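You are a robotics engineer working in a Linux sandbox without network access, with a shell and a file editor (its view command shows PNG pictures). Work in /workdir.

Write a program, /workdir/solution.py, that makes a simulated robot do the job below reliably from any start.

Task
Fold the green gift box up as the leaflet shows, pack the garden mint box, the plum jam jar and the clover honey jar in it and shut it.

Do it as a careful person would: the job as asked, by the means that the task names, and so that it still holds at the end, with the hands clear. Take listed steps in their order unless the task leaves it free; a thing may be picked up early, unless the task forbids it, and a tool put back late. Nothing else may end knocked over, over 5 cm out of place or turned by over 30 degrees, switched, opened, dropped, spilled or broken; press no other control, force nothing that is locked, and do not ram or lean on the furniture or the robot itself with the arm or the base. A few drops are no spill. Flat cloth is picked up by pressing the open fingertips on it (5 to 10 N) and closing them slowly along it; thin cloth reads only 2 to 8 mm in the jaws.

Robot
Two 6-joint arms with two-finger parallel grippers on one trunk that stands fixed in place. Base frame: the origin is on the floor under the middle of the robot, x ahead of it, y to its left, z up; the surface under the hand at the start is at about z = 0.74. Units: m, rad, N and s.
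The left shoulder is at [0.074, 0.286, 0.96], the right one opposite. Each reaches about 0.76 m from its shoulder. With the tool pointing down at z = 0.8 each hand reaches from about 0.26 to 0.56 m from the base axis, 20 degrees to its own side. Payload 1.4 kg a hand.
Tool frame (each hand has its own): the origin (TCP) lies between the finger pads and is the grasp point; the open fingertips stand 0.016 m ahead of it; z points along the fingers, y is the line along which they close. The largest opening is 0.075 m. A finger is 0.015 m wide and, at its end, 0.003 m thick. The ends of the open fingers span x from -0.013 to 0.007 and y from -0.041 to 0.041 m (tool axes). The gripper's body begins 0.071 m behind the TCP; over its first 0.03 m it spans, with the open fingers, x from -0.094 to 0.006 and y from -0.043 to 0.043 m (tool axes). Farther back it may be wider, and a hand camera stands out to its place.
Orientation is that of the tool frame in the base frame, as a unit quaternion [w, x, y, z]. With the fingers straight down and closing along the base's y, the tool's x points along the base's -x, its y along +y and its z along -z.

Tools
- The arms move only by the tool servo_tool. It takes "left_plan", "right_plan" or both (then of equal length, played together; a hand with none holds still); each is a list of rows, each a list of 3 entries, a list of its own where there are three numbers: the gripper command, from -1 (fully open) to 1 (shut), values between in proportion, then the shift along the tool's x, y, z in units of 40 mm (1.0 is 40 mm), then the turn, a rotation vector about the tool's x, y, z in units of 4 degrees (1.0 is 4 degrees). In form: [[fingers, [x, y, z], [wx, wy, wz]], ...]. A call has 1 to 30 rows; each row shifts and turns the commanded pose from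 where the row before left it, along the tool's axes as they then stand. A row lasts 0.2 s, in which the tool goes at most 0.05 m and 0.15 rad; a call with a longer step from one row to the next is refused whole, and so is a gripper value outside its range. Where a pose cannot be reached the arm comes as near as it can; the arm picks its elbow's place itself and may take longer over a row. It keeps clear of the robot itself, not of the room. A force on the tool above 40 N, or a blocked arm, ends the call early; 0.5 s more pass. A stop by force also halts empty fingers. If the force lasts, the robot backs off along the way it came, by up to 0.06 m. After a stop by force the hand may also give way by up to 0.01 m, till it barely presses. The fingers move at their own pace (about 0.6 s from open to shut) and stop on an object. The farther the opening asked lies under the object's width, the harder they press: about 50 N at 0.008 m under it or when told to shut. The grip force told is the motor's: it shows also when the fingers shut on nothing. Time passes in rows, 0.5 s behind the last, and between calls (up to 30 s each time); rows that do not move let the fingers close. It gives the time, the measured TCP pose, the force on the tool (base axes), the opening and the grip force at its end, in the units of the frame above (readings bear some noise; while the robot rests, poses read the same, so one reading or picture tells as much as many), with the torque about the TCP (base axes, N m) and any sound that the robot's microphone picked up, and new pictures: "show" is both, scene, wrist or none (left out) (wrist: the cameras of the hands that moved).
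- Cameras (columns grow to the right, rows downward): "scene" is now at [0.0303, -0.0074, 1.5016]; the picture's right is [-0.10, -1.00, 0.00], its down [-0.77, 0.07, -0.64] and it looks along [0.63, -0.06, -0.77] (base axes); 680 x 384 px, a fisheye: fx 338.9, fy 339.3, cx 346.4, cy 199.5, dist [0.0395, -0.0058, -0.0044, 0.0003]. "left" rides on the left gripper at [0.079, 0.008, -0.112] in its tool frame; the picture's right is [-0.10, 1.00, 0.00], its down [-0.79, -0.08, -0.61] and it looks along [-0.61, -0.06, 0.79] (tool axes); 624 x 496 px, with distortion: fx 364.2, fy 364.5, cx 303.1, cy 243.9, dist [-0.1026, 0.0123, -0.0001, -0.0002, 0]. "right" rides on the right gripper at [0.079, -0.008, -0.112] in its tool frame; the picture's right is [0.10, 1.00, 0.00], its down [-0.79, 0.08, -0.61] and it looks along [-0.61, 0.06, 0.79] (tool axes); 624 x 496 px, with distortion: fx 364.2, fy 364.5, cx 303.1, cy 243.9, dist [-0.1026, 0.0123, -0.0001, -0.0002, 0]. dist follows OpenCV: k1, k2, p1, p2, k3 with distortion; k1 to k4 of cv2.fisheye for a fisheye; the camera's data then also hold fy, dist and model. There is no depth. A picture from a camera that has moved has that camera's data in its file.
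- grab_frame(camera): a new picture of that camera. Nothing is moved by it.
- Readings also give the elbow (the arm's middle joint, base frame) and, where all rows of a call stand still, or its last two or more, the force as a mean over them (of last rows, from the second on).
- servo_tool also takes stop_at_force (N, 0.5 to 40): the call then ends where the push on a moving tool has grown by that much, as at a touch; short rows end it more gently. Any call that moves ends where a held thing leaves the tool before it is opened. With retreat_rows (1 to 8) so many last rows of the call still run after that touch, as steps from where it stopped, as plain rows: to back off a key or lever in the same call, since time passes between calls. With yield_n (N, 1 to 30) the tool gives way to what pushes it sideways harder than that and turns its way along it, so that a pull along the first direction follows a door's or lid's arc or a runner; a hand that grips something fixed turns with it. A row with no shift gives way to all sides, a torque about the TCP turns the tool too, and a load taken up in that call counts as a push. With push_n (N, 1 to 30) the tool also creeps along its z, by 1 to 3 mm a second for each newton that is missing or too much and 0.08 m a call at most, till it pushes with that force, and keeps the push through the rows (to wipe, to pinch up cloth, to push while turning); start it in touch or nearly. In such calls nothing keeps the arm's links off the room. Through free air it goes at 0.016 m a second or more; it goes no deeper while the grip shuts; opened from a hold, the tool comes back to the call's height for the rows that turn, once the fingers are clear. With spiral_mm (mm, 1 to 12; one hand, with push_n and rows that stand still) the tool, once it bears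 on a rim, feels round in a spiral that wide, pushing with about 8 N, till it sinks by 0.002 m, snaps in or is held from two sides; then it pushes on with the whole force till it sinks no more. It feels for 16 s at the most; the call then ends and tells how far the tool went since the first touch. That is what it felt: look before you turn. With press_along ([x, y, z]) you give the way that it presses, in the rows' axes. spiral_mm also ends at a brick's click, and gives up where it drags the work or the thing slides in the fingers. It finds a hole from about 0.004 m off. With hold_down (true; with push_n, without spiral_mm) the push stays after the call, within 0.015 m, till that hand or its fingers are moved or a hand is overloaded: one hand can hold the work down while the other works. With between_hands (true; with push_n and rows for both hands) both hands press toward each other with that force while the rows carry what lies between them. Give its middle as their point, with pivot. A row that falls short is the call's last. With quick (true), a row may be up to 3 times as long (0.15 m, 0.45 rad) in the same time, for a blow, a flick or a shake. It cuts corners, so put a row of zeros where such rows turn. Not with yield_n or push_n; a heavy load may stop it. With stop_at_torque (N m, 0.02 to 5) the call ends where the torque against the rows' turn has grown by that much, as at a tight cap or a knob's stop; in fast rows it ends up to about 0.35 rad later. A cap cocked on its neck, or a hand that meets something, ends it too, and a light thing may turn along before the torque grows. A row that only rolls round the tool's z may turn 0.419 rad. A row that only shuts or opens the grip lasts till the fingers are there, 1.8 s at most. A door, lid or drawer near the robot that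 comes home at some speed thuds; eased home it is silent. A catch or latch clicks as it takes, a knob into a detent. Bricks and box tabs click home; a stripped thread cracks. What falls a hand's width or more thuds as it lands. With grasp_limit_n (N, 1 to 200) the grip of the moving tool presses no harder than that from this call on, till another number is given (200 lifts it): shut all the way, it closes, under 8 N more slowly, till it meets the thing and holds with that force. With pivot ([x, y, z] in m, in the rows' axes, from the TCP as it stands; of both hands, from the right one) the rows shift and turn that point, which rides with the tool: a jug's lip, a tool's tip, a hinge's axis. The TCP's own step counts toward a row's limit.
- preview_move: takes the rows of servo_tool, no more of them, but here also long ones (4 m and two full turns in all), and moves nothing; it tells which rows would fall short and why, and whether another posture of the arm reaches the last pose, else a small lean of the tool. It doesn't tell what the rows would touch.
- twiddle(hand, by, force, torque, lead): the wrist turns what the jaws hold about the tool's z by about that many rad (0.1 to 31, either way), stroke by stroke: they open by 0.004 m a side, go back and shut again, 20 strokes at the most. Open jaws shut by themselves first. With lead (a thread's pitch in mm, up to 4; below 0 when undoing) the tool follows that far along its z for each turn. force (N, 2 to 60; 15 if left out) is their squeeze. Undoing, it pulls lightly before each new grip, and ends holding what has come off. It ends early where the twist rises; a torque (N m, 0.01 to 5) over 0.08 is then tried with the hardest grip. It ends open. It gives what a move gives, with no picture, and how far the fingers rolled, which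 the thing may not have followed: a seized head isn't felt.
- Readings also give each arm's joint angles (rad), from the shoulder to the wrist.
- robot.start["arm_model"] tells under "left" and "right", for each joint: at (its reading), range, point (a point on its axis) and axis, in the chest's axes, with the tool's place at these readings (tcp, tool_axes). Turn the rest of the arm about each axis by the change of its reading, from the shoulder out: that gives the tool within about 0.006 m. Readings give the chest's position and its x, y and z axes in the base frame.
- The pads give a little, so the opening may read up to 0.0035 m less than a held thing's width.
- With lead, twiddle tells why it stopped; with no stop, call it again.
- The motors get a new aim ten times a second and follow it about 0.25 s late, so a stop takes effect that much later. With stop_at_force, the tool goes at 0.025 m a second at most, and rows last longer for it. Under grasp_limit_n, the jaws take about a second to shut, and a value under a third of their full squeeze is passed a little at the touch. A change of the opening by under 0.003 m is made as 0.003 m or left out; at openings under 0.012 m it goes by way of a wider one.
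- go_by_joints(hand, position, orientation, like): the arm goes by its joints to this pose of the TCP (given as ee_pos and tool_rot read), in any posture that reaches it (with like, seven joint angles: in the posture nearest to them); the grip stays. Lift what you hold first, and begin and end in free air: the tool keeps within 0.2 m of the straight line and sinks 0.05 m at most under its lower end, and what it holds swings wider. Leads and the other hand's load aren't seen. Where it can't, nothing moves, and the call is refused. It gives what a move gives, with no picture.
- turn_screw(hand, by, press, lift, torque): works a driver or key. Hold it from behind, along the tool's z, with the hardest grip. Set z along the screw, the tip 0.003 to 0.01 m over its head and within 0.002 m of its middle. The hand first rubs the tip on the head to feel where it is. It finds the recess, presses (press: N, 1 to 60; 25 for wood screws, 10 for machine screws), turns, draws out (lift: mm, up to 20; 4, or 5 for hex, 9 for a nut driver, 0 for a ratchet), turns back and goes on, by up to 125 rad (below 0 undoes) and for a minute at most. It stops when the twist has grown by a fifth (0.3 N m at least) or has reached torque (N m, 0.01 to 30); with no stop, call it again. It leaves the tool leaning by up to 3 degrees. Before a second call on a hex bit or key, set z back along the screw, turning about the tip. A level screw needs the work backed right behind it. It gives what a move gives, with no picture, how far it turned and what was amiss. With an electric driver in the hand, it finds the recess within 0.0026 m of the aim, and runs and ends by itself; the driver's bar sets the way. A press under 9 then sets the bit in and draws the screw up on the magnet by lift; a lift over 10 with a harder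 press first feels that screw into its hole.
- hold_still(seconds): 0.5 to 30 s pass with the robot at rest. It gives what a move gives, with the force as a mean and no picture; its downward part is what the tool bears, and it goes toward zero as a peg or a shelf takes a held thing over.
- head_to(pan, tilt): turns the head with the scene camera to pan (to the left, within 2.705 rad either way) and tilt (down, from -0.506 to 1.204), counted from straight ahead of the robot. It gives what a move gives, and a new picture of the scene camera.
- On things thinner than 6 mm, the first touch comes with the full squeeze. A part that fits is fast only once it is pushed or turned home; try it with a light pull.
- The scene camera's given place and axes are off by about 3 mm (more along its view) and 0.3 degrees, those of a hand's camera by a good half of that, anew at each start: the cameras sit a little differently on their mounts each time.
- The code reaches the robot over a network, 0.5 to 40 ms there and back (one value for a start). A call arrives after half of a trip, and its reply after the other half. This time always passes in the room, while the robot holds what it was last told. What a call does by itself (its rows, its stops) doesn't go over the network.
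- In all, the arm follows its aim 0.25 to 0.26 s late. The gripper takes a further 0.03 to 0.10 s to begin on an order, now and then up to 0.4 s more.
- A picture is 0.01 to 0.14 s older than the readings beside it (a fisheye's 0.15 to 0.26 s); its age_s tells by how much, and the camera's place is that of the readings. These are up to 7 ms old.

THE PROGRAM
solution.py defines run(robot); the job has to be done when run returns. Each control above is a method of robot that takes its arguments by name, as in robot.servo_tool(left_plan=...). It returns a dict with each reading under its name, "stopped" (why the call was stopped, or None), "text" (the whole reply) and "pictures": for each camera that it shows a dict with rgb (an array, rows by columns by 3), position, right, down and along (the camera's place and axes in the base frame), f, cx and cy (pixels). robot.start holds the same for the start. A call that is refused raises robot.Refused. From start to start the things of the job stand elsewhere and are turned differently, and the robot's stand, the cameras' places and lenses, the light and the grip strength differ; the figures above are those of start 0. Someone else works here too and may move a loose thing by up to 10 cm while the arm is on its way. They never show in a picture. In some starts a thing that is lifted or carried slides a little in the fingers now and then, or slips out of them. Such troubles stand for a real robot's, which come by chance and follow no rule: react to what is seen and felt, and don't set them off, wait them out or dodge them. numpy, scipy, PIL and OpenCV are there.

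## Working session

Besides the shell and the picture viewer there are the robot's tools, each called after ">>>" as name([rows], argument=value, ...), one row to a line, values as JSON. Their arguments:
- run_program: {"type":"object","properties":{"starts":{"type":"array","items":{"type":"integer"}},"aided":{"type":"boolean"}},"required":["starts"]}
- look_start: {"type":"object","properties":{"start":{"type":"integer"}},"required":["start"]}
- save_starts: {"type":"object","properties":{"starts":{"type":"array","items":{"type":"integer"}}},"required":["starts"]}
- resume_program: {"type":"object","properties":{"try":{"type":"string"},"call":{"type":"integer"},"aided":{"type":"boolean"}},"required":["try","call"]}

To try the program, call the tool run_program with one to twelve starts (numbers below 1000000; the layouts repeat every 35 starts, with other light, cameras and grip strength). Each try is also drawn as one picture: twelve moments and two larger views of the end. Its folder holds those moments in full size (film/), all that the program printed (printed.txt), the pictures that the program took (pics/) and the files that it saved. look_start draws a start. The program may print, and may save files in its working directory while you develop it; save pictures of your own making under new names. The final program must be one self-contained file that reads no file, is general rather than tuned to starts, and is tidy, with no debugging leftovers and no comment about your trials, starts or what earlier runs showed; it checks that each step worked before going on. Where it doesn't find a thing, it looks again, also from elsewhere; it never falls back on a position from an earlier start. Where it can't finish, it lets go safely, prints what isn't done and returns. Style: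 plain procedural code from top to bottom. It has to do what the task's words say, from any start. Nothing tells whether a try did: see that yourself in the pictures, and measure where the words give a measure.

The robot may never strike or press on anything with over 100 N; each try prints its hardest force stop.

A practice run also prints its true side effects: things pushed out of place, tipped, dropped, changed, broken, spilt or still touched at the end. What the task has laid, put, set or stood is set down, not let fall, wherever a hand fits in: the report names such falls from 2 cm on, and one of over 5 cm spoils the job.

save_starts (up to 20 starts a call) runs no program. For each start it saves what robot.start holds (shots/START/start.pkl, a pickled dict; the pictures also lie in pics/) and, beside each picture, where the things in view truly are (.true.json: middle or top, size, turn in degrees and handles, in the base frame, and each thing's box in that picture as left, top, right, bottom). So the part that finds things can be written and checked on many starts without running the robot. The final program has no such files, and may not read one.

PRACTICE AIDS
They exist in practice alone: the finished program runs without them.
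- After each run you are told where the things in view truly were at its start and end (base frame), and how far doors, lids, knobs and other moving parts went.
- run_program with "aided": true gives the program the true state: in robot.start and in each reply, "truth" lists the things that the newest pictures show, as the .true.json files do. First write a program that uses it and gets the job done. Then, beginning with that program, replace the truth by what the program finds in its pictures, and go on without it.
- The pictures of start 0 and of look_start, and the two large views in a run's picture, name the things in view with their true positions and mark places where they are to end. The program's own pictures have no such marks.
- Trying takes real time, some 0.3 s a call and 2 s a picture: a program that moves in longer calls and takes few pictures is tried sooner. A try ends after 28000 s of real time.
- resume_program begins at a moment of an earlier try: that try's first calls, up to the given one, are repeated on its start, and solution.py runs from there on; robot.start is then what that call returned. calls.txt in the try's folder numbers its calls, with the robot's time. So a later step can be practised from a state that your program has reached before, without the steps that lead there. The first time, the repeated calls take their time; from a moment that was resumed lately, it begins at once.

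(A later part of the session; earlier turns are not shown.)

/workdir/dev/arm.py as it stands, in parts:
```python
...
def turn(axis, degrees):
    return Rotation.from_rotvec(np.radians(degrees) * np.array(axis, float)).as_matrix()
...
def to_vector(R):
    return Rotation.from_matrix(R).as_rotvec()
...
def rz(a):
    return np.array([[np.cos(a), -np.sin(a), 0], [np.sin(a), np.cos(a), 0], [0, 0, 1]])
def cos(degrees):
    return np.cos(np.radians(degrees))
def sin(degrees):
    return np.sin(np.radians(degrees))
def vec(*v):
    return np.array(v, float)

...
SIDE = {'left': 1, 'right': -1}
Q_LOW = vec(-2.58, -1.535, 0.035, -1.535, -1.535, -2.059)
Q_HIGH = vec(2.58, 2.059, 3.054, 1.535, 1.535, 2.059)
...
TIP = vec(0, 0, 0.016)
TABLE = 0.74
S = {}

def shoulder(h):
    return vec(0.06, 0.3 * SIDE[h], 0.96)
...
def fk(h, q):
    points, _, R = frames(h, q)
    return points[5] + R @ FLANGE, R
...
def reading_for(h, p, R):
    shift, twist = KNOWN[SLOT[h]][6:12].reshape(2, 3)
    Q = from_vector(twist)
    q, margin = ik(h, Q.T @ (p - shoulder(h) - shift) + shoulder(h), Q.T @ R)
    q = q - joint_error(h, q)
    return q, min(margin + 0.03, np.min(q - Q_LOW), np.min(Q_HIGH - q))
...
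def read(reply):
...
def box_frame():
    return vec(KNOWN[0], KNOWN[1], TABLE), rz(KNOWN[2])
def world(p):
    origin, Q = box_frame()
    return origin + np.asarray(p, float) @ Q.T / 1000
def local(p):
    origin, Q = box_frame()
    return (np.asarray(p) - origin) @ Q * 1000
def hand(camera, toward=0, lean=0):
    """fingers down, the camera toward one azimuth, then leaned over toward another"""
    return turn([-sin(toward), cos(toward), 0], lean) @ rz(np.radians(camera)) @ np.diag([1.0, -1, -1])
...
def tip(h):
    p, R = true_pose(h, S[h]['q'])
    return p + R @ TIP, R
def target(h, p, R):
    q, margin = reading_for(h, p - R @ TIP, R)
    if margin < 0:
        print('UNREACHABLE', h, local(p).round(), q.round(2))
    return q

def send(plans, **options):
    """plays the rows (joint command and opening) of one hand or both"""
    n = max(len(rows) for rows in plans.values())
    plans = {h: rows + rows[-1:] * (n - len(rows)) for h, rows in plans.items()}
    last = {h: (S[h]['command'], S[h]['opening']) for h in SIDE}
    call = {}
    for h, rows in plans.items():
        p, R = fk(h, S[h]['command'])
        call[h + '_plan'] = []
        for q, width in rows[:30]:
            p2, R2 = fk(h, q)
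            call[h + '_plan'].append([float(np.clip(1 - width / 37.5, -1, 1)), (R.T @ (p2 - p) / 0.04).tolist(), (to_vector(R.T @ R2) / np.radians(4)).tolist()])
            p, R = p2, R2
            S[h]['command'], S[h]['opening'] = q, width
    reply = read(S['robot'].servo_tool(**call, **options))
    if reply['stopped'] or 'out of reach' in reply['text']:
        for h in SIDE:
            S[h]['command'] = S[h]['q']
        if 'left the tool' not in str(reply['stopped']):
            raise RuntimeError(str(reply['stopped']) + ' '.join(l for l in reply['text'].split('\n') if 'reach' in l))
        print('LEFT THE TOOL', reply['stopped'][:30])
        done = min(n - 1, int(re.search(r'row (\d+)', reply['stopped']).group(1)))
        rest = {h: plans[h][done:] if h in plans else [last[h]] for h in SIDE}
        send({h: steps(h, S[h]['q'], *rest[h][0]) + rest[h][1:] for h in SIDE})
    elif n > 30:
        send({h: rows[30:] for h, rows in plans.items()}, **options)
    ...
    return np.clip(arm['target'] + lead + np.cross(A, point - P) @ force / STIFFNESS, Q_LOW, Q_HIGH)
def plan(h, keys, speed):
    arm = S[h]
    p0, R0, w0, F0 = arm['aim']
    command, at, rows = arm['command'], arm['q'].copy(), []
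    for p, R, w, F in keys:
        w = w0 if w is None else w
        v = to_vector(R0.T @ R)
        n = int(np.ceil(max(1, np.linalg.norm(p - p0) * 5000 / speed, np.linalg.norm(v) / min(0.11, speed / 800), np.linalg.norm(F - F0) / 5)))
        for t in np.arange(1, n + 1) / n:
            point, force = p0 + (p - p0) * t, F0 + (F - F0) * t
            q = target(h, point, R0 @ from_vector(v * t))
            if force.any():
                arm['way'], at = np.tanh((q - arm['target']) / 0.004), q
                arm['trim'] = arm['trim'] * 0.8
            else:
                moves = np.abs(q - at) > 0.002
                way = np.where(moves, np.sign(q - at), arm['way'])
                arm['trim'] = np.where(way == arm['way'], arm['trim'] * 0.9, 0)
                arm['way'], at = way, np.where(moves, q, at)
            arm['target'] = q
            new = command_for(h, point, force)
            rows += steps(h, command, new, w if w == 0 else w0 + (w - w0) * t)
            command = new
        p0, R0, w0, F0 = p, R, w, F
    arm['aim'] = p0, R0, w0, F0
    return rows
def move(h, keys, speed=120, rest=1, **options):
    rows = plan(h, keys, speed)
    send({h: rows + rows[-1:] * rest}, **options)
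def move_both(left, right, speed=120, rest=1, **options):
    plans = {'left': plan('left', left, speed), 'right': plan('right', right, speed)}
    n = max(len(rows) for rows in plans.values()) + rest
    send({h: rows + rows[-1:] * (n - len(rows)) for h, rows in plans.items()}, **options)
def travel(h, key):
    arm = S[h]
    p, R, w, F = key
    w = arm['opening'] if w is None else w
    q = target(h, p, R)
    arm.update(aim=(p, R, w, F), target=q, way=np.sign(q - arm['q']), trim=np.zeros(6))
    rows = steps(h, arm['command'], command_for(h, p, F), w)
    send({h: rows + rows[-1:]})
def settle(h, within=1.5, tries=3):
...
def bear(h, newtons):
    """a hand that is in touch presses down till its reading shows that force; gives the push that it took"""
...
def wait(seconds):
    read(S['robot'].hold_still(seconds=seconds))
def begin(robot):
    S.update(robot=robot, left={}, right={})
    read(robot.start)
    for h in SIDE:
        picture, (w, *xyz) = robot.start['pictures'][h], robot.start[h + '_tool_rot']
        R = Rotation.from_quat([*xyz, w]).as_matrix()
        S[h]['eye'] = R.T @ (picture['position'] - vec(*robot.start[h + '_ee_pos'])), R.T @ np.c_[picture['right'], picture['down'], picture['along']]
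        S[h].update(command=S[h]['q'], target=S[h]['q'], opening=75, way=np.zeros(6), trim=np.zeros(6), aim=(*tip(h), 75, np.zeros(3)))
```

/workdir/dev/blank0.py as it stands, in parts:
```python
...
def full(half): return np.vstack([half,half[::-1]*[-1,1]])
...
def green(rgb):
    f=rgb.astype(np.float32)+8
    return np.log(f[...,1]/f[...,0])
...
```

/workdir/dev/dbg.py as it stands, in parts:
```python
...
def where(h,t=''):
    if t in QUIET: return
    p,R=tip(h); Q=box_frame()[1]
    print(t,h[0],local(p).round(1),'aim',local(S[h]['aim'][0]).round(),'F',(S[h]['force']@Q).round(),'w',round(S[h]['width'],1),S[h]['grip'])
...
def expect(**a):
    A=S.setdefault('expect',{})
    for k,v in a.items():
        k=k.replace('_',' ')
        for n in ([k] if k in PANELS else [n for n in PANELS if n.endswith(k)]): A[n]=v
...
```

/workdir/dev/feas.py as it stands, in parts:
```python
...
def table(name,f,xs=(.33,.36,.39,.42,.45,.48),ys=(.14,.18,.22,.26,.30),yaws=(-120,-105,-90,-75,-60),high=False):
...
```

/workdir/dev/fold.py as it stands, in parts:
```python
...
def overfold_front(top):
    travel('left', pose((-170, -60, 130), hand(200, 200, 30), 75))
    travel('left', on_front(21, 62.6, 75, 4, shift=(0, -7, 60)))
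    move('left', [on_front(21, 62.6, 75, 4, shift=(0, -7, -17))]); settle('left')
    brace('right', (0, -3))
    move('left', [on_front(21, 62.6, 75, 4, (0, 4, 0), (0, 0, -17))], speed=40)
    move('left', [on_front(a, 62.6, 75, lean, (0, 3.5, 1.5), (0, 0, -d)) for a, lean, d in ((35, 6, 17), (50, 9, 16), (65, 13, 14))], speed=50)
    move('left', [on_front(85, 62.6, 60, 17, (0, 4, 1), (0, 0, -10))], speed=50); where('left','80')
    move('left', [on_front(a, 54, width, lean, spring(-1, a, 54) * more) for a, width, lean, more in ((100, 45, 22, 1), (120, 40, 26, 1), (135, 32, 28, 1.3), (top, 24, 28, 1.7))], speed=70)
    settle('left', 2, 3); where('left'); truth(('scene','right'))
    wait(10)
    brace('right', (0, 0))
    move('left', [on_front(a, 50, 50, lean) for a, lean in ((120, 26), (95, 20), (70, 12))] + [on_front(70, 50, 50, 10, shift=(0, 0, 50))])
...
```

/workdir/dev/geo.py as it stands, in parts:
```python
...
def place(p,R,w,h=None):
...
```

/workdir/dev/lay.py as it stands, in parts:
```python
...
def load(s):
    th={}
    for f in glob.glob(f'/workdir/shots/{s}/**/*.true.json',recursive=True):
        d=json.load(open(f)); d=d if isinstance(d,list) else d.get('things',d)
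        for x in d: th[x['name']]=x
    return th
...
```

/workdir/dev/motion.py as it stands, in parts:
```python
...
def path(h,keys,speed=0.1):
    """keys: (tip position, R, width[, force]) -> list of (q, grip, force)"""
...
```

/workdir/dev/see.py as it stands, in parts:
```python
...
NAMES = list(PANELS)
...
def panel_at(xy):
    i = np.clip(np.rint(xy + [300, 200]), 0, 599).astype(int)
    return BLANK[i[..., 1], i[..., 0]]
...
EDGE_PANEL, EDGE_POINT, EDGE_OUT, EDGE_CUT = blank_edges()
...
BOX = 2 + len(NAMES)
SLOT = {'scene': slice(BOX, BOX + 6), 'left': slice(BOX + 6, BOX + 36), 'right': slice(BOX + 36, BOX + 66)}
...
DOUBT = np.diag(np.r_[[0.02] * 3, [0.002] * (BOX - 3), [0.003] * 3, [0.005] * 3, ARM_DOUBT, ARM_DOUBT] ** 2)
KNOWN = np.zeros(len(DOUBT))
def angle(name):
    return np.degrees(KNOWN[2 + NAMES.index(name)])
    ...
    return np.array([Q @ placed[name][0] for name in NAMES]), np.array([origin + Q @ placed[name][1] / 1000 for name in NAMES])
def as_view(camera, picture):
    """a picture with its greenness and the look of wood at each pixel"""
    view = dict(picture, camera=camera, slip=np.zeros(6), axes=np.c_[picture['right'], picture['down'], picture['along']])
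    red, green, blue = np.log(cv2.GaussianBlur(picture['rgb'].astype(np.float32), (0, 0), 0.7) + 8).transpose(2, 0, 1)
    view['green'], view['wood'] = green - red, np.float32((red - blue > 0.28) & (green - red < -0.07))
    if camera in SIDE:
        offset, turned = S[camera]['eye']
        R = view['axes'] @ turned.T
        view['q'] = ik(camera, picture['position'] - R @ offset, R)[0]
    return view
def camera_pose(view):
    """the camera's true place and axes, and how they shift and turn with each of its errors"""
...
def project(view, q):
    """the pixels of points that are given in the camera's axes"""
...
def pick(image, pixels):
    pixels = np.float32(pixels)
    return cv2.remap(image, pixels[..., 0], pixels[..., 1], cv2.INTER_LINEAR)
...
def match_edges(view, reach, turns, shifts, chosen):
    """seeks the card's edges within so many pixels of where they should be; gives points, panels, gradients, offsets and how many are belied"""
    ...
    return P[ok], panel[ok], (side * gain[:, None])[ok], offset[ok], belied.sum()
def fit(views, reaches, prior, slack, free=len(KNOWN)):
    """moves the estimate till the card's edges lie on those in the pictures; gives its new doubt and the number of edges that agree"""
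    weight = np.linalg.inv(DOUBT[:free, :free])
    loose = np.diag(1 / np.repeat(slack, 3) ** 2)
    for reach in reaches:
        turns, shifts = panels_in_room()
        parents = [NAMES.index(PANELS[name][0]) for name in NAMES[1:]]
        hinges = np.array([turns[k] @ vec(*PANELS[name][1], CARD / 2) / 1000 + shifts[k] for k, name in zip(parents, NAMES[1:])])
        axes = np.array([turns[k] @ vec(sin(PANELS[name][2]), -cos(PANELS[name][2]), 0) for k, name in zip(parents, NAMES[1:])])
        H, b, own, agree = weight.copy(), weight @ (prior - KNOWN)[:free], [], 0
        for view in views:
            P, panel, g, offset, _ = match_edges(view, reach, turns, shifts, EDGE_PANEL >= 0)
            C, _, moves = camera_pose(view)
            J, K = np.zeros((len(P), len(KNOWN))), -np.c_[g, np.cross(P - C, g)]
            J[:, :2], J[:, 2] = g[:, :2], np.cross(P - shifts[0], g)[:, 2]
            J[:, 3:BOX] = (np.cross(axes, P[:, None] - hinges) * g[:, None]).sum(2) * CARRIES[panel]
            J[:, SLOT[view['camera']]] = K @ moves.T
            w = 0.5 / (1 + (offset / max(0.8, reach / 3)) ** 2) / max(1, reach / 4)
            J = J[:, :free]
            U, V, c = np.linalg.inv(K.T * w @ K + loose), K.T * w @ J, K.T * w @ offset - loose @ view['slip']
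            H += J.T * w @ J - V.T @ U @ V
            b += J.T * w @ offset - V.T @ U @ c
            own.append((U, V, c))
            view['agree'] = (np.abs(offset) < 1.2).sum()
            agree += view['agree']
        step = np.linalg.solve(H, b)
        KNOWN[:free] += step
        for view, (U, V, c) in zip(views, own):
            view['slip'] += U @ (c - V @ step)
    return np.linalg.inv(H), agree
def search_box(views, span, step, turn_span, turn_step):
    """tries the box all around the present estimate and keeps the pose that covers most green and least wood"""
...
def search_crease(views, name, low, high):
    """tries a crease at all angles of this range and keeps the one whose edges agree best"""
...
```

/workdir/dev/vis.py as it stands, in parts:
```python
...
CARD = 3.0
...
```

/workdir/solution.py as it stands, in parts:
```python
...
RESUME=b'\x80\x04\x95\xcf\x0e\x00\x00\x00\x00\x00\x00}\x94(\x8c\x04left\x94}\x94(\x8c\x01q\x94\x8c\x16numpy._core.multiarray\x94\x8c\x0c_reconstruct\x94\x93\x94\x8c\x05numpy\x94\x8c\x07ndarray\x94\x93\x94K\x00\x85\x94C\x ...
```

View /workdir/dev/t.jpg

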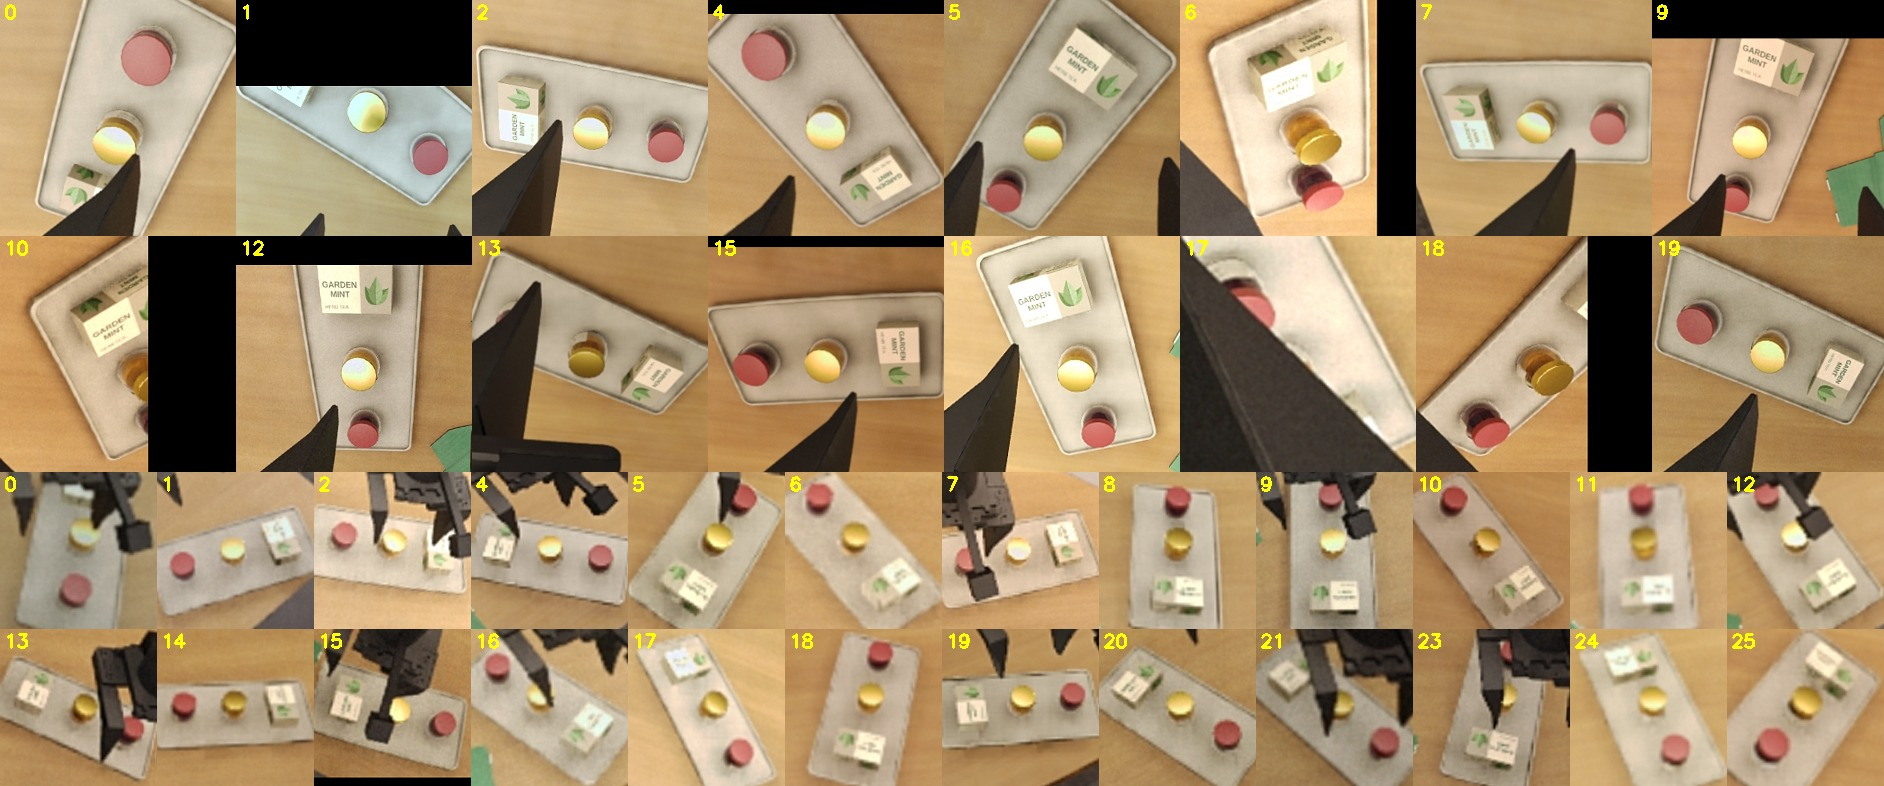

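```bash
cd /workdir/dev; cp arm.py old/arm_v3.py; cp fold.py old/fold_v3.py; cp dbg.py old/dbg_v3.py; cp see.py old/see_v3.py; mkdir -p old/e; mv e[0-9]*.py g[0-9]*.py old/e/
python3 - <<'E'
s=open('arm.py').read()
s=s.replace('''    q, margin = reading_for(h, p - R @ TIP, R)
    if margin < 0:
        print('UNREACHABLE', h, local(p).round(), q.round(2))
    return q
''','''    q, margin = reading_for(h, p - R @ TIP, R)
    if margin < -0.08:
        raise RuntimeError('a place is out of the %s arm\\'s reach' % h)
    return np.clip(q, Q_LOW, Q_HIGH)
def easiest(h, choices):
    """of several lists of poses, the one that keeps the arm farthest from its limits and from the trunk"""
    def ease(p, R, *_):
        return min(reading_for(h, p - R @ TIP, R)[1], 0.1 + 4 * (np.min(p[0] + HULL @ R[0]) - 0.21), 0.1 + 4 * (p[0] - 0.25), 0.3)
    return max(choices, key=lambda keys: min(ease(*key) for key in keys))
''')
s=s.replace("TABLE = 0.74\n","""HULL = np.array([(x, y * s, z) for x, y, z in ((7, 41, 0), (-94, 43, -76), (95, 18, -120), (95, 18, -150), (-74, 20, -215), (-14, 20, -215)) for s in (1, -1)]) / 1000
TABLE = 0.74
UP, NONE = vec(0, 0, 1), vec(0, 0, 0)
""")
s=s.replace("        print('LEFT THE TOOL', reply['stopped'][:30])\n","")
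open('arm.py','w').write(s)
s=open('see.py').read()
s=s.replace('''def as_view(camera, picture):
    """a picture with its greenness and the look of wood at each pixel"""
''','''def snap(camera):
    return as_view(camera, S['robot'].grab_frame(camera=camera)['pictures'][camera])
def as_view(camera, picture):
    """a picture with its greenness and the look of wood at each pixel"""
''')
s=s.replace("P, panel, g, offset, _ = match_edges(view, reach, turns, shifts, EDGE_PANEL >= 0)","P, panel, g, offset, view['belied'] = match_edges(view, reach, turns, shifts, EDGE_PANEL >= 0)")
s+='''def loosen(creases):
    """from now on the box and these creases may lie otherwise than believed; gives the belief"""
    DOUBT[:BOX] = DOUBT[:, :BOX] = 0
    DOUBT[:BOX, :BOX] = np.diag(np.r_[0.01, 0.01, 0.1, np.radians([creases.get(name, 0.1) for name in NAMES[1:]])] ** 2)
    return KNOWN.copy()
def look(*hands, expect={}):
    """finds the box anew, and measures the creases that have been worked; expect holds their likely angles"""
    views = [snap(camera) for camera in ('scene', *hands)]
    ranges = {name: (min(angle(name), likely) - 12, max(angle(name), likely) + 24) for name, likely in expect.items()}
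    believe(expect)
    belief = loosen({name: 20 if name in expect else 2 for name in [*S['bent'], *expect]})
    for span, step, turn_span, turn_step in ((0.02, 0.005, 9, 3), (0.13, 0.013, 48, 6)):
        KNOWN[:] = belief
        search_box(views, span, step, turn_span, turn_step)
        prior = np.r_[KNOWN[:3], belief[3:]]
        fit(views, (12, 8, 5, 3), prior, BOX)
        for name in expect:
            search_crease(views, name, *ranges[name])
            prior[2 + NAMES.index(name)] = KNOWN[2 + NAMES.index(name)]
        agree = fit(views, (4, 3, 2, 2), prior, BOX)[1]
        if agree > 40 + 2 * sum(view['belied'] for view in views):
            S['bent'] |= set(expect)
            return views
    KNOWN[:] = belief
    raise RuntimeError('the box is not seen as expected')
def believe(angles):
    for name, degrees in angles.items():
        KNOWN[2 + NAMES.index(name)] = np.radians(degrees)
'''
s=s.replace("def fit(views, reaches, prior, slack, free=len(KNOWN)):","def fit(views, reaches, prior, free=len(KNOWN)):")
s=s.replace("    loose = np.diag(1 / np.repeat(slack, 3) ** 2)\n","")
s=s.replace("            J = J[:, :free]\n","            J, loose = J[:, :free], np.diag(1 / np.repeat((0.0007, 0.0025) if view['camera'] in SIDE else (0.0003, 0.0005), 3) ** 2)\n")
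open('see.py','w').write(s)
s=open('arm.py').read()
s=s.replace("S.update(robot=robot, left={}, right={})","S.update(robot=robot, left={}, right={}, bent=set())")
open('arm.py','w').write(s)
E
cat > table.py <<'E'

# ---------------------------------------------------------------- finding the blank and calibrating on it
def park(h):
    travel(h, (vec(0.3, 0.47 * SIDE[h], 1.0), hand(180 + 20 * SIDE[h]), 75, NONE))
def find_blank():
    for pan in (0.1, 0.6, -0.5):
        read(S['robot'].head_to(pan=pan, tilt=1.0))
        wait(0.5)
        views = [snap('scene')]
        KNOWN[:3] = 0.47 * np.cos(pan + 0.35), 0.47 * np.sin(pan + 0.35), -np.pi / 2
        search_box(views, 0.216, 0.018, 170, 10)
        if search_box(views, 0.015, 0.005, 9, 3) > 0.75:
            DOUBT[:] = fit(views, (8, 4, 3, 2), loosen({}))[0]
            return
    raise RuntimeError('the flat box is not to be seen')
def in_free_air(h, q):
    p, R = fk(h, q)
    hull = p + R @ TIP + HULL @ R.T
    return (hull > [0.23, -0.5, TABLE + 0.1]).all() and (hull < [0.6, 0.55, 1.3]).all() and (hull[:, 1] * SIDE[h] > -0.32).all() and p[0] > 0.27
def go_to_viewpoint(h, dice):
    """takes the hand to one more posture from which its camera sees the blank"""
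    for _ in range(3000):
        R = hand(*dice.uniform([0, 0, 0], [360, 360, 55]))
        camera = world(dice.uniform([-70, -30, 0], [70, 110, 0])) - R @ S[h]['eye'][1][:, 2] * dice.uniform(0.26, 0.38)
        p = camera - R @ S[h]['eye'][0]
        q, margin = reading_for(h, p, R)
        if margin > 0.15 and all(in_free_air(h, between) for between in np.linspace(q, S[h]['q'], 10)[:-1]):
            travel(h, (p + R @ TIP, R, 75, NONE))
            return
    raise RuntimeError('the %s camera finds no view of the blank' % h)
def calibrate(h, count):
    """learns from pictures of the flat blank how the arm and its camera truly stand"""
    dice = np.random.default_rng(count)
    for _ in range(3):
        look()
        views = [snap('scene')]
        for _ in range(count):
            go_to_viewpoint(h, dice)
            views.append(snap(h))
        while not all(in_free_air(h, q) for q in np.linspace(S[h]['q'], S[h]['parked'], 10)[:7]):
            go_to_viewpoint(h, dice)
        park(h)
        before = KNOWN[:3].copy()
        look()
        if np.abs((KNOWN[:3] - before) / [0.002, 0.002, 0.01]).max() < 1:
            break
    prior, doubt = loosen({}), DOUBT.copy()
    for view in views:
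        unsure = DOUBT[SLOT[view['camera']], SLOT[view['camera']]].trace() > 0.002
        DOUBT[:] = fit([view], (45, 30, 20, 12, 8, 5, 3, 2) if unsure else (16, 12, 8, 5, 3, 2), KNOWN.copy())[0]
    DOUBT[:] = doubt
    DOUBT[:], agree = fit(views, (4, 3, 2, 2), prior)
    if agree < 40 * count:
        raise RuntimeError('the %s camera does not make out the blank' % h)

# ---------------------------------------------------------------- the table and the tray
def from_above(view, centre, cells, cell):
    """the logarithms of red, green and blue on a level grid around a point (rows along x, columns along y), and where they are known"""
    C, A, _ = camera_pose(view)
    grid = np.mgrid[-cells:cells + 1, -cells:cells + 1, 0:1][..., 0].transpose(1, 2, 0) * cell
    rays = (centre + grid - C) @ A
    image = pick(view['rgb'], project(view, rays))
    return np.log(np.float32(image) + 8).transpose(2, 0, 1), image.any(2) & (rays[..., 2] > 0.55 * np.linalg.norm(rays, axis=2))
def best_match(maps, pattern, size, centre, cell, turns):
    """slides and turns a pattern, a function of x and y in mm, over maps; gives its best place, turn and score"""
    n, best = int(size / cell / 1000), (None, 0, -np.inf)
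    x, y = np.mgrid[-n:n + 1, -n:n + 1] * cell * 1000
    for yaw in turns:
        kernels = pattern(x * cos(yaw) + y * sin(yaw), y * cos(yaw) - x * sin(yaw))
        score = sum(cv2.filter2D(np.float32(image), -1, np.float32(kernel), borderType=cv2.BORDER_CONSTANT) for image, kernel in zip(maps, kernels))
        if score.max() > best[2]:
            best = centre + cell * vec(*(np.array(np.unravel_index(score.argmax(), score.shape)) - len(score) // 2), 0), yaw, score.max()
    return best
def share(mask):
    return mask / mask.sum()
def survey_table():
    """gives how near the table's front edge is, and how far the room behind the box's place reaches"""
    (red, green, blue), _ = from_above(snap('scene'), vec(0.5, 0.1, TABLE), 100, 0.004)
    wood = (red - blue > 0.28) & (green - red < -0.07)
    free = wood & (green > np.median(green[wood]) - 0.35) | (green - red > -0.07) & (green - blue > 0.2)
    near = np.flatnonzero(free[:88, 25:175].mean(1) < 0.3).max(initial=0)
    far = 113 + np.flatnonzero(free[113:, 107:158].mean(1) < 0.8).min(initial=88)
    return 0.1 + 0.004 * near, 0.1 + 0.004 * far
def tray_pattern(x, y):
    beyond = np.maximum(np.abs(x) - 65, np.abs(y) - 135)
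    return [(share((beyond < 0) & (beyond > -22)) - share((beyond > 0) & (beyond < 22))) / 2]
def find_tray(view, near=vec(0.45, -0.2, 0), span=0.36):
    """gives the middle of the tray at the height of its rim and its turn, or None"""
    centre, turns = vec(*near[:2], TABLE + 0.011), range(0, 180, 5)
    for cell in (0.005, 0.002):
        (red, green, blue), known = from_above(view, centre, int(span / cell), cell)
        wood = known & (red - blue > 0.28) & (green - red < -0.07)
        if not wood.any():
            return None
        grey = np.clip(4 - 6 * (red - blue) / np.percentile((red - blue)[wood], 60), -1, 1)
        grey = np.where(green - red > 0.15, -1, grey) * (known & (green > np.median(green[wood]) - 0.6))
        centre, yaw, score = best_match([grey], tray_pattern, 175, centre, cell, turns)
        span, turns = 0.19, np.arange(yaw - 4, yaw + 4.1)
    return (centre, yaw) if score > 0.5 else None
def slide_tray(tray, goal):
    """the right hand takes the tray by a long rim and slides its middle to that y"""
    h = 'right'
    def grips(centre, yaw):
        rims = [centre + side * vec(cos(yaw), sin(yaw), 0) * 0.064 - UP * 0.004 for side in (1, -1)]
        return easiest(h, [[(rim + R[:, 0] * -0.007 * (lean > 0) + [0, shift, 0], R) for shift in (0, goal - centre[1])] for lean in (0, 20, 40) for rim in rims
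                           for R in (hand(yaw + 90, yaw + 90, lean), hand(yaw - 90, yaw - 90, lean))])
    for _ in range(3):
        (p, R), (end, _) = grips(*tray)
        travel(h, (p + UP * 0.16, R, 26, NONE))
        seen = find_tray(snap(h), tray[0], 0.26) or tray
        moved, tray = np.linalg.norm(seen[0] - tray[0]) > 0.015, seen
        if not moved:
            break
    (p, R), (end, _) = min([grips(*tray)], key=len)
    move(h, [(p + UP * 0.02, R, 26, NONE)])
    settle(h)
    move(h, [(p, R, 26, NONE)], speed=40)
    settle(h)
    move(h, [(p, R, 0, NONE)], rest=5, grasp_limit_n=35)
    move(h, [(end, R, 0, NONE)], speed=50)
    move(h, [(end, R, 22, NONE)], rest=2, grasp_limit_n=200)
    move(h, [(end + UP * 0.15, R, 22, NONE)])
    park(h)
def blank_points(place, points):
    return points @ rz(place[2]).T / 1000 + [*place[:2], TABLE]
def clear_the_way(places):
    """slides the tray to the right if the blank would come near it at any of these places"""
    swept = np.vstack([blank_points(place, EDGE_POINT[EDGE_CUT]) for place in places])
    for _ in range(3):
        tray = find_tray(snap('scene'))
        if tray is None:
            return
        def gap(shift):
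            within = np.abs((swept - tray[0] + [0, shift, 0]) @ turn(UP, tray[1]))[:, :2] - [0.065, 0.135]
            return np.linalg.norm(np.maximum(within, 0), axis=1).min()
        if gap(0) > 0.035:
            return
        S.setdefault('tray', tray[0][1])
        slide_tray(tray, tray[0][1] - next(shift for shift in np.arange(0.02, 1, 0.005) if gap(shift) > 0.05))
def drag_blank(goal, edge):
    """two fingertips press on the flat blank and take it to its place, stretch by stretch"""
    spots = np.c_[np.mgrid[-200:201:20, -100:260:20].reshape(2, -1).T, np.full(378, CARD)]
    spots = spots[np.all([panel_at(spots[:, :2] + 18 * vec(cos(a), sin(a))) >= 0 for a in range(0, 360, 45)], axis=0)]
    for _ in range(8):
        look()
        way = goal - KNOWN[:3]
        way[2] = (way[2] + np.pi) % (2 * np.pi) - np.pi
        if np.abs(way / [0.008, 0.012, 0.06]).max() < 1:
            return
        places = np.linspace(KNOWN[:3], KNOWN[:3] + way / max(1, abs(way[2]) / 0.65), 6)
        paths, keys = np.array([blank_points(place, spots) for place in places]), {}
        for h in SIDE:
            distance = np.linalg.norm((paths - shoulder(h))[..., :2], axis=2)
            fault = np.max([max(0.3, edge + 0.03) - paths[..., 0], distance - 0.57, 0.27 - distance, 0 * distance], axis=(0, 1))
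            aside = np.minimum(SIDE[h] * (paths[..., 1] - places[:, 1:2]), 0.12).min(0)
            k = np.argmax(aside - 10 * fault - 0.2 * np.linalg.norm(spots, axis=1) / 1000)
            path, (x, y, _) = paths[:, k], shoulder(h) - paths[3, k]
            R = hand(*np.degrees([np.arctan2(y, x)] * 2), np.interp(distance[:, k].max(), [0.38, 0.57], [0, 38]))
            pull = 2 * (path[-1] - path[0]) / np.linalg.norm(path[-1] - path[0]) - 8 * UP
            keys[h] = [(p + UP * 0.007 * max(0, -R[2, 0]), R, 0, pull) for p in path]
            travel(h, (path[0] + UP * 0.09, R, 0, NONE))
        before = KNOWN[:2].copy()
        look(*SIDE)
        if np.linalg.norm(KNOWN[:2] - before) < 0.012:
            move_both(*[[(p + UP * 0.012, R, 0, NONE)] for p, R, _, _ in (keys[h][0] for h in SIDE)])
            move_both(*[[(*keys[h][0][:3], -8 * UP)] for h in SIDE], speed=30)
            for h in SIDE:
                bear(h, 8)
            move_both(*[[(p, R, 0, pull * [1, 1, 0] + S[h]['aim'][3]) for p, R, _, pull in keys[h]] for h in SIDE], speed=50, together=True)
            move_both(*[[(p + UP * lift, R, 0, NONE) for lift in (0, 0.09)] for p, R, _, _ in (keys[h][-1] for h in SIDE)])
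            KNOWN[:3] = places[-1]
        for h in SIDE:
            park(h)
    raise RuntimeError('the blank cannot be brought to a working place')
def facing(x, y, offset):
    """a place for the box that is turned by so many degrees from the left arm's line"""
    return vec(x, y, np.arctan2(y - 0.3, x - 0.06) + np.radians(offset))
def lay_out():
    for h in SIDE:
        park(h)
        S[h]['parked'] = S[h]['q']
    find_blank()
    for h in SIDE:
        calibrate(h, 7)
    edge, far = survey_table()
    x = np.clip(far - 0.31, 0.35, 0.37) if edge < 0.29 else edge + 0.075
    S['x'] = x
    goal = facing(x, 0.17, -65)
    clear_the_way([*np.linspace(KNOWN[:3], goal, 6), facing(x, 0.17, -50)])
    drag_blank(goal, edge)
    read(S['robot'].head_to(pan=0.1, tilt=1.0))
    for h in SIDE:
        calibrate(h, 10)
E
python3 - <<'E'
s=open('/workdir/dev/arm.py').read()
s=s.replace('''def move_both(left, right, speed=120, rest=1, **options):
    plans = {'left': plan('left', left, speed), 'right': plan('right', right, speed)}
    n = max(len(rows) for rows in plans.values()) + rest
    send({h: rows + rows[-1:] * (n - len(rows)) for h, rows in plans.items()}, **options)
''','''def move_both(left, right, speed=120, rest=1, **options):
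    """both hands move, and pass their poses together"""
    plans = {h: [] for h in SIDE}
    for keys in zip(left, right):
        n = max(rows_for(S[h]['aim'], key, speed) for h, key in zip(SIDE, keys))
        parts = [plan(h, [key], speed, n) for h, key in zip(SIDE, keys)]
        for h, rows in zip(SIDE, parts):
            plans[h] += rows + rows[-1:] * (max(map(len, parts)) - len(rows))
    send({h: rows + rows[-1:] * rest for h, rows in plans.items()}, **options)
''')
s=s.replace('''def plan(h, keys, speed):''','''def rows_for(a, b, speed):
    turned = np.linalg.norm(to_vector(a[1].T @ b[1]))
    return int(np.ceil(max(1, np.linalg.norm(b[0] - a[0]) * 5000 / speed, turned / min(0.11, speed / 800), np.linalg.norm(b[3] - a[3]) / 5)))
def plan(h, keys, speed, least=1):''')
s=s.replace('''        n = int(np.ceil(max(1, np.linalg.norm(p - p0) * 5000 / speed, np.linalg.norm(v) / min(0.11, speed / 800), np.linalg.norm(F - F0) / 5)))
''','''        n = max(least, rows_for((p0, R0, w0, F0), (p, R, w, F), speed))
''')
open('/workdir/dev/arm.py','w').write(s)
s=open('/workdir/dev/table.py').read()
s=s.replace(", speed=50, together=True)",", speed=50)").replace("min([grips(*tray)], key=len)","grips(*tray)")
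open('/workdir/dev/table.py','w').write(s)
E
```

```text
(no output)
```

```bash
cd /workdir/dev; cat > dbg.py <<'E'

# ======== development only
import pickle, sys, traceback
np.set_printoptions(suppress=True,linewidth=200)
TN={'front wall':'front','back wall':'back','lid':'lid','tuck flap':'tuck'}
for _s in SIDE: TN.update({_s+' front ear':_s+' front ear',_s+' back ear':_s+' back ear',_s+' outer wall':_s+' outer',_s+' wall top':_s+' top',_s+' inner wall':_s+' inner',_s+' lid wing':_s+' wing'})
AB={n:''.join(w[0] for w in n.split()) if ' ' in n else {'front':'F','back':'B'}.get(n,n) for n in NAMES}
TRUE={}
class Log:
    def __init__(s, robot):
        s.r = robot; s.start = robot.start; s.Refused = robot.Refused; s.log = []; s.n = 0
        s.keep('start', {}, robot.start)
    def keep(s, name, kw, r):
        d = {k: v for k, v in r.items() if k != 'pictures'}
        d['pictures'] = {c: {k: (v if k != 'rgb' else cv2.imencode('.jpg', v[:, :, ::-1], [1, 97])[1]) for k, v in p.items()} for c, p in (r.get('pictures') or {}).items()}
        d['known']=KNOWN.copy(); d['at']=caller()
        s.log.append((s.n, name, kw, d))
        if d['pictures']:
          for t in r.get('truth',[]):
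            k=t['name'].replace('green gift box','').strip()
            if k in TN: TRUE[TN[k]]=t['now']
            else: TRUE[k or 'box']=t
    def __getattr__(s, name):
        def f(**kw):
            s.n += 1
            r = getattr(s.r, name)(**kw)
            s.keep(name, kw, r)
            for l in r.get('text','').split('\n'):
                if 'lick' in l or 'ound' in l or 'thud' in l or 'out of reach' in l: print('! #%d'%s.n,caller(),l[:150])
            if r.get('stopped'): print('! #%d'%s.n,caller(),'STOP',str(r['stopped'])[:110])
            return r
        return f
def caller():
    f=sys._getframe(); out=[]
    while f:
        n=f.f_code.co_name
        if f.f_globals is globals() and n[0]!='<' and n not in('caller','f','keep','send','move','move_both','travel','settle','bear','look','snap','wrapped','run','where','truth','wait','__init__'): out.append('%s:%d'%(n,f.f_lineno-f.f_code.co_firstlineno))
        f=f.f_back
    return out[0] if out else ''
def where(h,t=''):
    p,R=tip(h); Q=box_frame()[1]
    print('   m #%d'%S['robot'].n,caller(),t,h[0],local(p).round(1),'err',((p-S[h]['aim'][0])@Q*1000).round(),'F',(S[h]['force']@Q).round(),'w',round(S[h]['width'],1),S[h]['grip'])
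def state(): return ' '.join('%s=%.0f'%(AB[k],v) for k,v in TRUE.items() if k in AB and abs(v)>1.5)
def truth(*cams):
    for c in ('scene',*cams): S['robot'].grab_frame(camera=c)
    b=TRUE.get('box'); print('  T #%d'%S['robot'].n,caller(),b and (b['centre'],b['yaw'],b['tilt']),state())
def wrap(name,after):
    f=globals()[name]
    def wrapped(*a,**k):
        try: r=f(*a,**k)
        except RuntimeError as e:
            if name=='look': after(None,*a,**k)
            raise
        after(r,*a,**k); return r
    globals()[name]=wrapped
def after_look(views,*hands,expect={}):
    b=TRUE.get('box'); e=''
    if b: e='err %.0f %.0f %.0f'%(*(KNOWN[:2]-b['centre'][:2])*1000,np.degrees(KNOWN[2])-b['yaw'])+(' TILT %d'%b['tilt'] if b['tilt']>1 else '')
    print('L #%d'%S['robot'].n,caller(),'%.0f %.0f %.0f'%(KNOWN[0]*1000,KNOWN[1]*1000,np.degrees(KNOWN[2])),e,views and ','.join('%d/%d'%(v['agree'],v['belied']) for v in views),' '.join('%s %.0f(%.0f)'%(AB[k],angle(k),TRUE.get(k,-99)) for k in expect),'|',state())
wrap('look',after_look)
wrap('move',lambda r,h,*a,**k:where(h)); wrap('move_both',lambda r,*a,**k:[where(h) for h in SIDE]); wrap('settle',lambda r,h,*a,**k:where(h,'settled')); wrap('bear',lambda r,h,*a,**k:where(h,'bear %.0f'%r))
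wrap('find_tray',lambda r,v,*a:print('tray',v and v['camera'],r,[TRUE.get('preserves tray',{}).get(k) for k in('centre','yaw')])); wrap('survey_table',lambda r:print('table',np.round(r,3)))
def after_cal(r,h,n):
    e=KNOWN[SLOT[h]]; print('cal',h[0],(e[6:9]*1000).round(),np.degrees(e[12:18]).round(1),'scene',(KNOWN[SLOT['scene']][:3]*1000).round(1),np.degrees(KNOWN[SLOT['scene']][3:]).round(2))
wrap('calibrate',after_cal)
def mark(name):
    S.setdefault('marks',{})[name]=pickle.dumps(({k:v for k,v in S.items() if k not in('robot','reply','marks')},KNOWN,DOUBT,TRUE))
    print('MARK',name,S['robot'].n)
def run(robot):
    robot=Log(robot)
    begin(robot)
    first=0
    if 'RESUME' in globals():
        for name,st in RESUME.items():
            s,k,d,t=pickle.loads(st)
            if np.abs(s['left']['q']-S['left']['q']).max()+np.abs(s['right']['q']-S['right']['q']).max()<0.01:
                S.update(s); KNOWN[:]=k; DOUBT[:]=d; TRUE.update(t); first=[n for n,_ in STAGES].index(name[0])+1
    old=sys.stdout; sys.stdout=open('out.txt','w')
    try:
        for name,f in STAGES[first:]:
            f(); mark(name)
            if name==LAST: break
    except Exception: traceback.print_exc(file=sys.stdout); print(traceback.format_exc()[-200:],file=old)
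    finally:
        pickle.dump(robot.log,open('log.pkl','wb')); pickle.dump(S.get('marks',{}),open('marks.pkl','wb')); sys.stdout.close(); sys.stdout=old
E
cat > mk <<'E'
#!/usr/bin/env python3
# mk LASTSTAGE [MARK RUN...]
import sys,os,glob,pickle,re
os.chdir('/workdir/dev')
src=''.join(open(f).read() for f in ['arm.py','vis.py','see.py','table.py','fold.py','items.py','lid.py','dbg.py','stages.py'] if os.path.exists(f))
src+='\nLAST=%r\n'%sys.argv[1]
if len(sys.argv)>2:
    R={}
    for pat in sys.argv[3:]:
      for run in sorted(glob.glob('/workdir/runs/'+pat+'*')):
        m=re.findall(r'MARK %s (\d+)'%sys.argv[2],open(run+'/out.txt').read())
        if not m: continue
        n=int(m[-1])+int(open(run+'/calls.txt').read().strip().split('\n')[-1].split()[0])-pickle.load(open(run+'/log.pkl','rb'))[-1][0]
        R[sys.argv[2],run]=pickle.load(open(run+'/marks.pkl','rb'))[sys.argv[2]]
        print('resume',os.path.basename(run),n)
    src+='\nRESUME=%r\n'%R
open('/workdir/solution.py','w').write(src); compile(src,'s','exec')
E
cat > stages.py <<'E'
STAGES=[('lay',lay_out)]
E
cat > t3.py <<'E'
import pickle,time
exec(''.join(open('/workdir/dev/'+f).read() for f in ('arm.py','vis.py','see.py','table.py')))
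from lay import load
np.set_printoptions(suppress=True,precision=3)
class R0:
    def __init__(s,st): s.start=st
    def grab_frame(s,camera): return s.start
for s in range(0,35):
    d=pickle.load(open(f'/workdir/shots/{s}/start.pkl','rb')); begin(R0(d)); T=load(s).get('preserves tray')
    t=time.time(); r=find_tray(snap('scene')); 
    print(s,r and (((r[0]-T['centre'])[:2]*1000).round(),(r[1]-T['yaw']+90)%180-90) if T else r,round(time.time()-t,1),np.round(survey_table(),2),end=' ;' if s%3<2 else '\n')
E
python3 t3.py
```

```text
0 (array([-3.,  2.]), np.float64(-1.0)) 0.1 [0.22 0.55] ;1 (array([-2., -2.]), np.float64(1.0)) 0.1 [0.19 0.55] ;2 (array([-3.,  4.]), np.float64(0.0)) 0.1 [0.22 0.55]
3 (array([ 3., -2.]), np.float64(0.0)) 0.1 [0.22 0.55] ;4 (array([-1., -6.]), np.float64(0.0)) 0.1 [0.19 0.55] ;5 (array([3., 3.]), np.float64(0.0)) 0.1 [0.19 0.55]
6 (array([ 0.537, -0.165,  0.751]), np.float64(123.0)) 0.1 [0.31 0.55] ;7 (array([5., 3.]), np.float64(0.0)) 0.1 [0.19 0.57] ;8 (array([ 0.572, -0.24 ,  0.751]), np.float64(80.0)) 0.1 [0.27 0.55]
9 (array([-4.,  1.]), np.float64(0.0)) 0.1 [0.19 0.55] ;10 (array([ 0.447, -0.175,  0.751]), np.float64(134.0)) 0.1 [0.22 0.55] ;11 (array([ 0.608, -0.205,  0.751]), np.float64(72.0)) 0.1 [0.32 0.55]
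12 (array([7., 4.]), np.float64(1.0)) 0.1 [0.19 0.55] ;13 (array([ 1., -1.]), np.float64(0.0)) 0.1 [0.22 0.55] ;14 (array([ 0.593, -0.24 ,  0.751]), np.float64(-4.0)) 0.1 [0.26 0.55]
15 (array([ 0., -2.]), np.float64(0.0)) 0.1 [0.19 0.68] ;16 (array([-7.,  2.]), np.float64(0.0)) 0.1 [0.26 0.55] ;17 (array([ 0.53 , -0.2  ,  0.751]), np.float64(131.0)) 0.1 [0.22 0.55]
18 (array([ 0.442, -0.193,  0.751]), np.float64(68.0)) 0.1 [0.22 0.55] ;19 (array([-1., -3.]), np.float64(0.0)) 0.1 [0.22 0.55] ;20 (array([-2., -5.]), np.float64(0.0)) 0.1 [0.22 0.55]
21 (array([-6.,  2.]), np.float64(0.0)) 0.1 [0.26 0.55] ;22 (array([-1.,  6.]), np.float64(0.0)) 0.1 [0.19 0.68] ;23 (array([3., 4.]), np.float64(1.0)) 0.1 [0.27 0.55]
24 (array([ 0.475, -0.192,  0.751]), np.float64(97.0)) 0.1 [0.22 0.55] ;25 (array([ 0.525, -0.288,  0.751]), np.float64(56.0)) 0.1 [0.32 0.55] ;26 (array([3., 7.]), np.float64(0.0)) 0.1 [0.27 0.78]
27 (array([ 0.438, -0.128,  0.751]), np.float64(57.0)) 0.1 [0.22 0.55] ;28 (array([0., 2.]), np.float64(0.0)) 0.1 [0.32 0.55] ;29 (array([5., 3.]), np.float64(0.0)) 0.1 [0.32 0.55]
30 (array([ 0.548, -0.13 ,  0.751]), np.float64(62.0)) 0.1 [0.32 0.65] ;31 (array([-7.,  7.]), np.float64(0.0)) 0.1 [0.22 0.55] ;32 (array([ 0.463, -0.083,  0.751]), np.float64(57.0)) 0.1 [0.19 0.67]
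33 None 0.1 [0.35 0.55] ;34 (array([ 0.453, -0.173,  0.751]), np.float64(110.0)) 0.1 [0.19 0.63] ;
```

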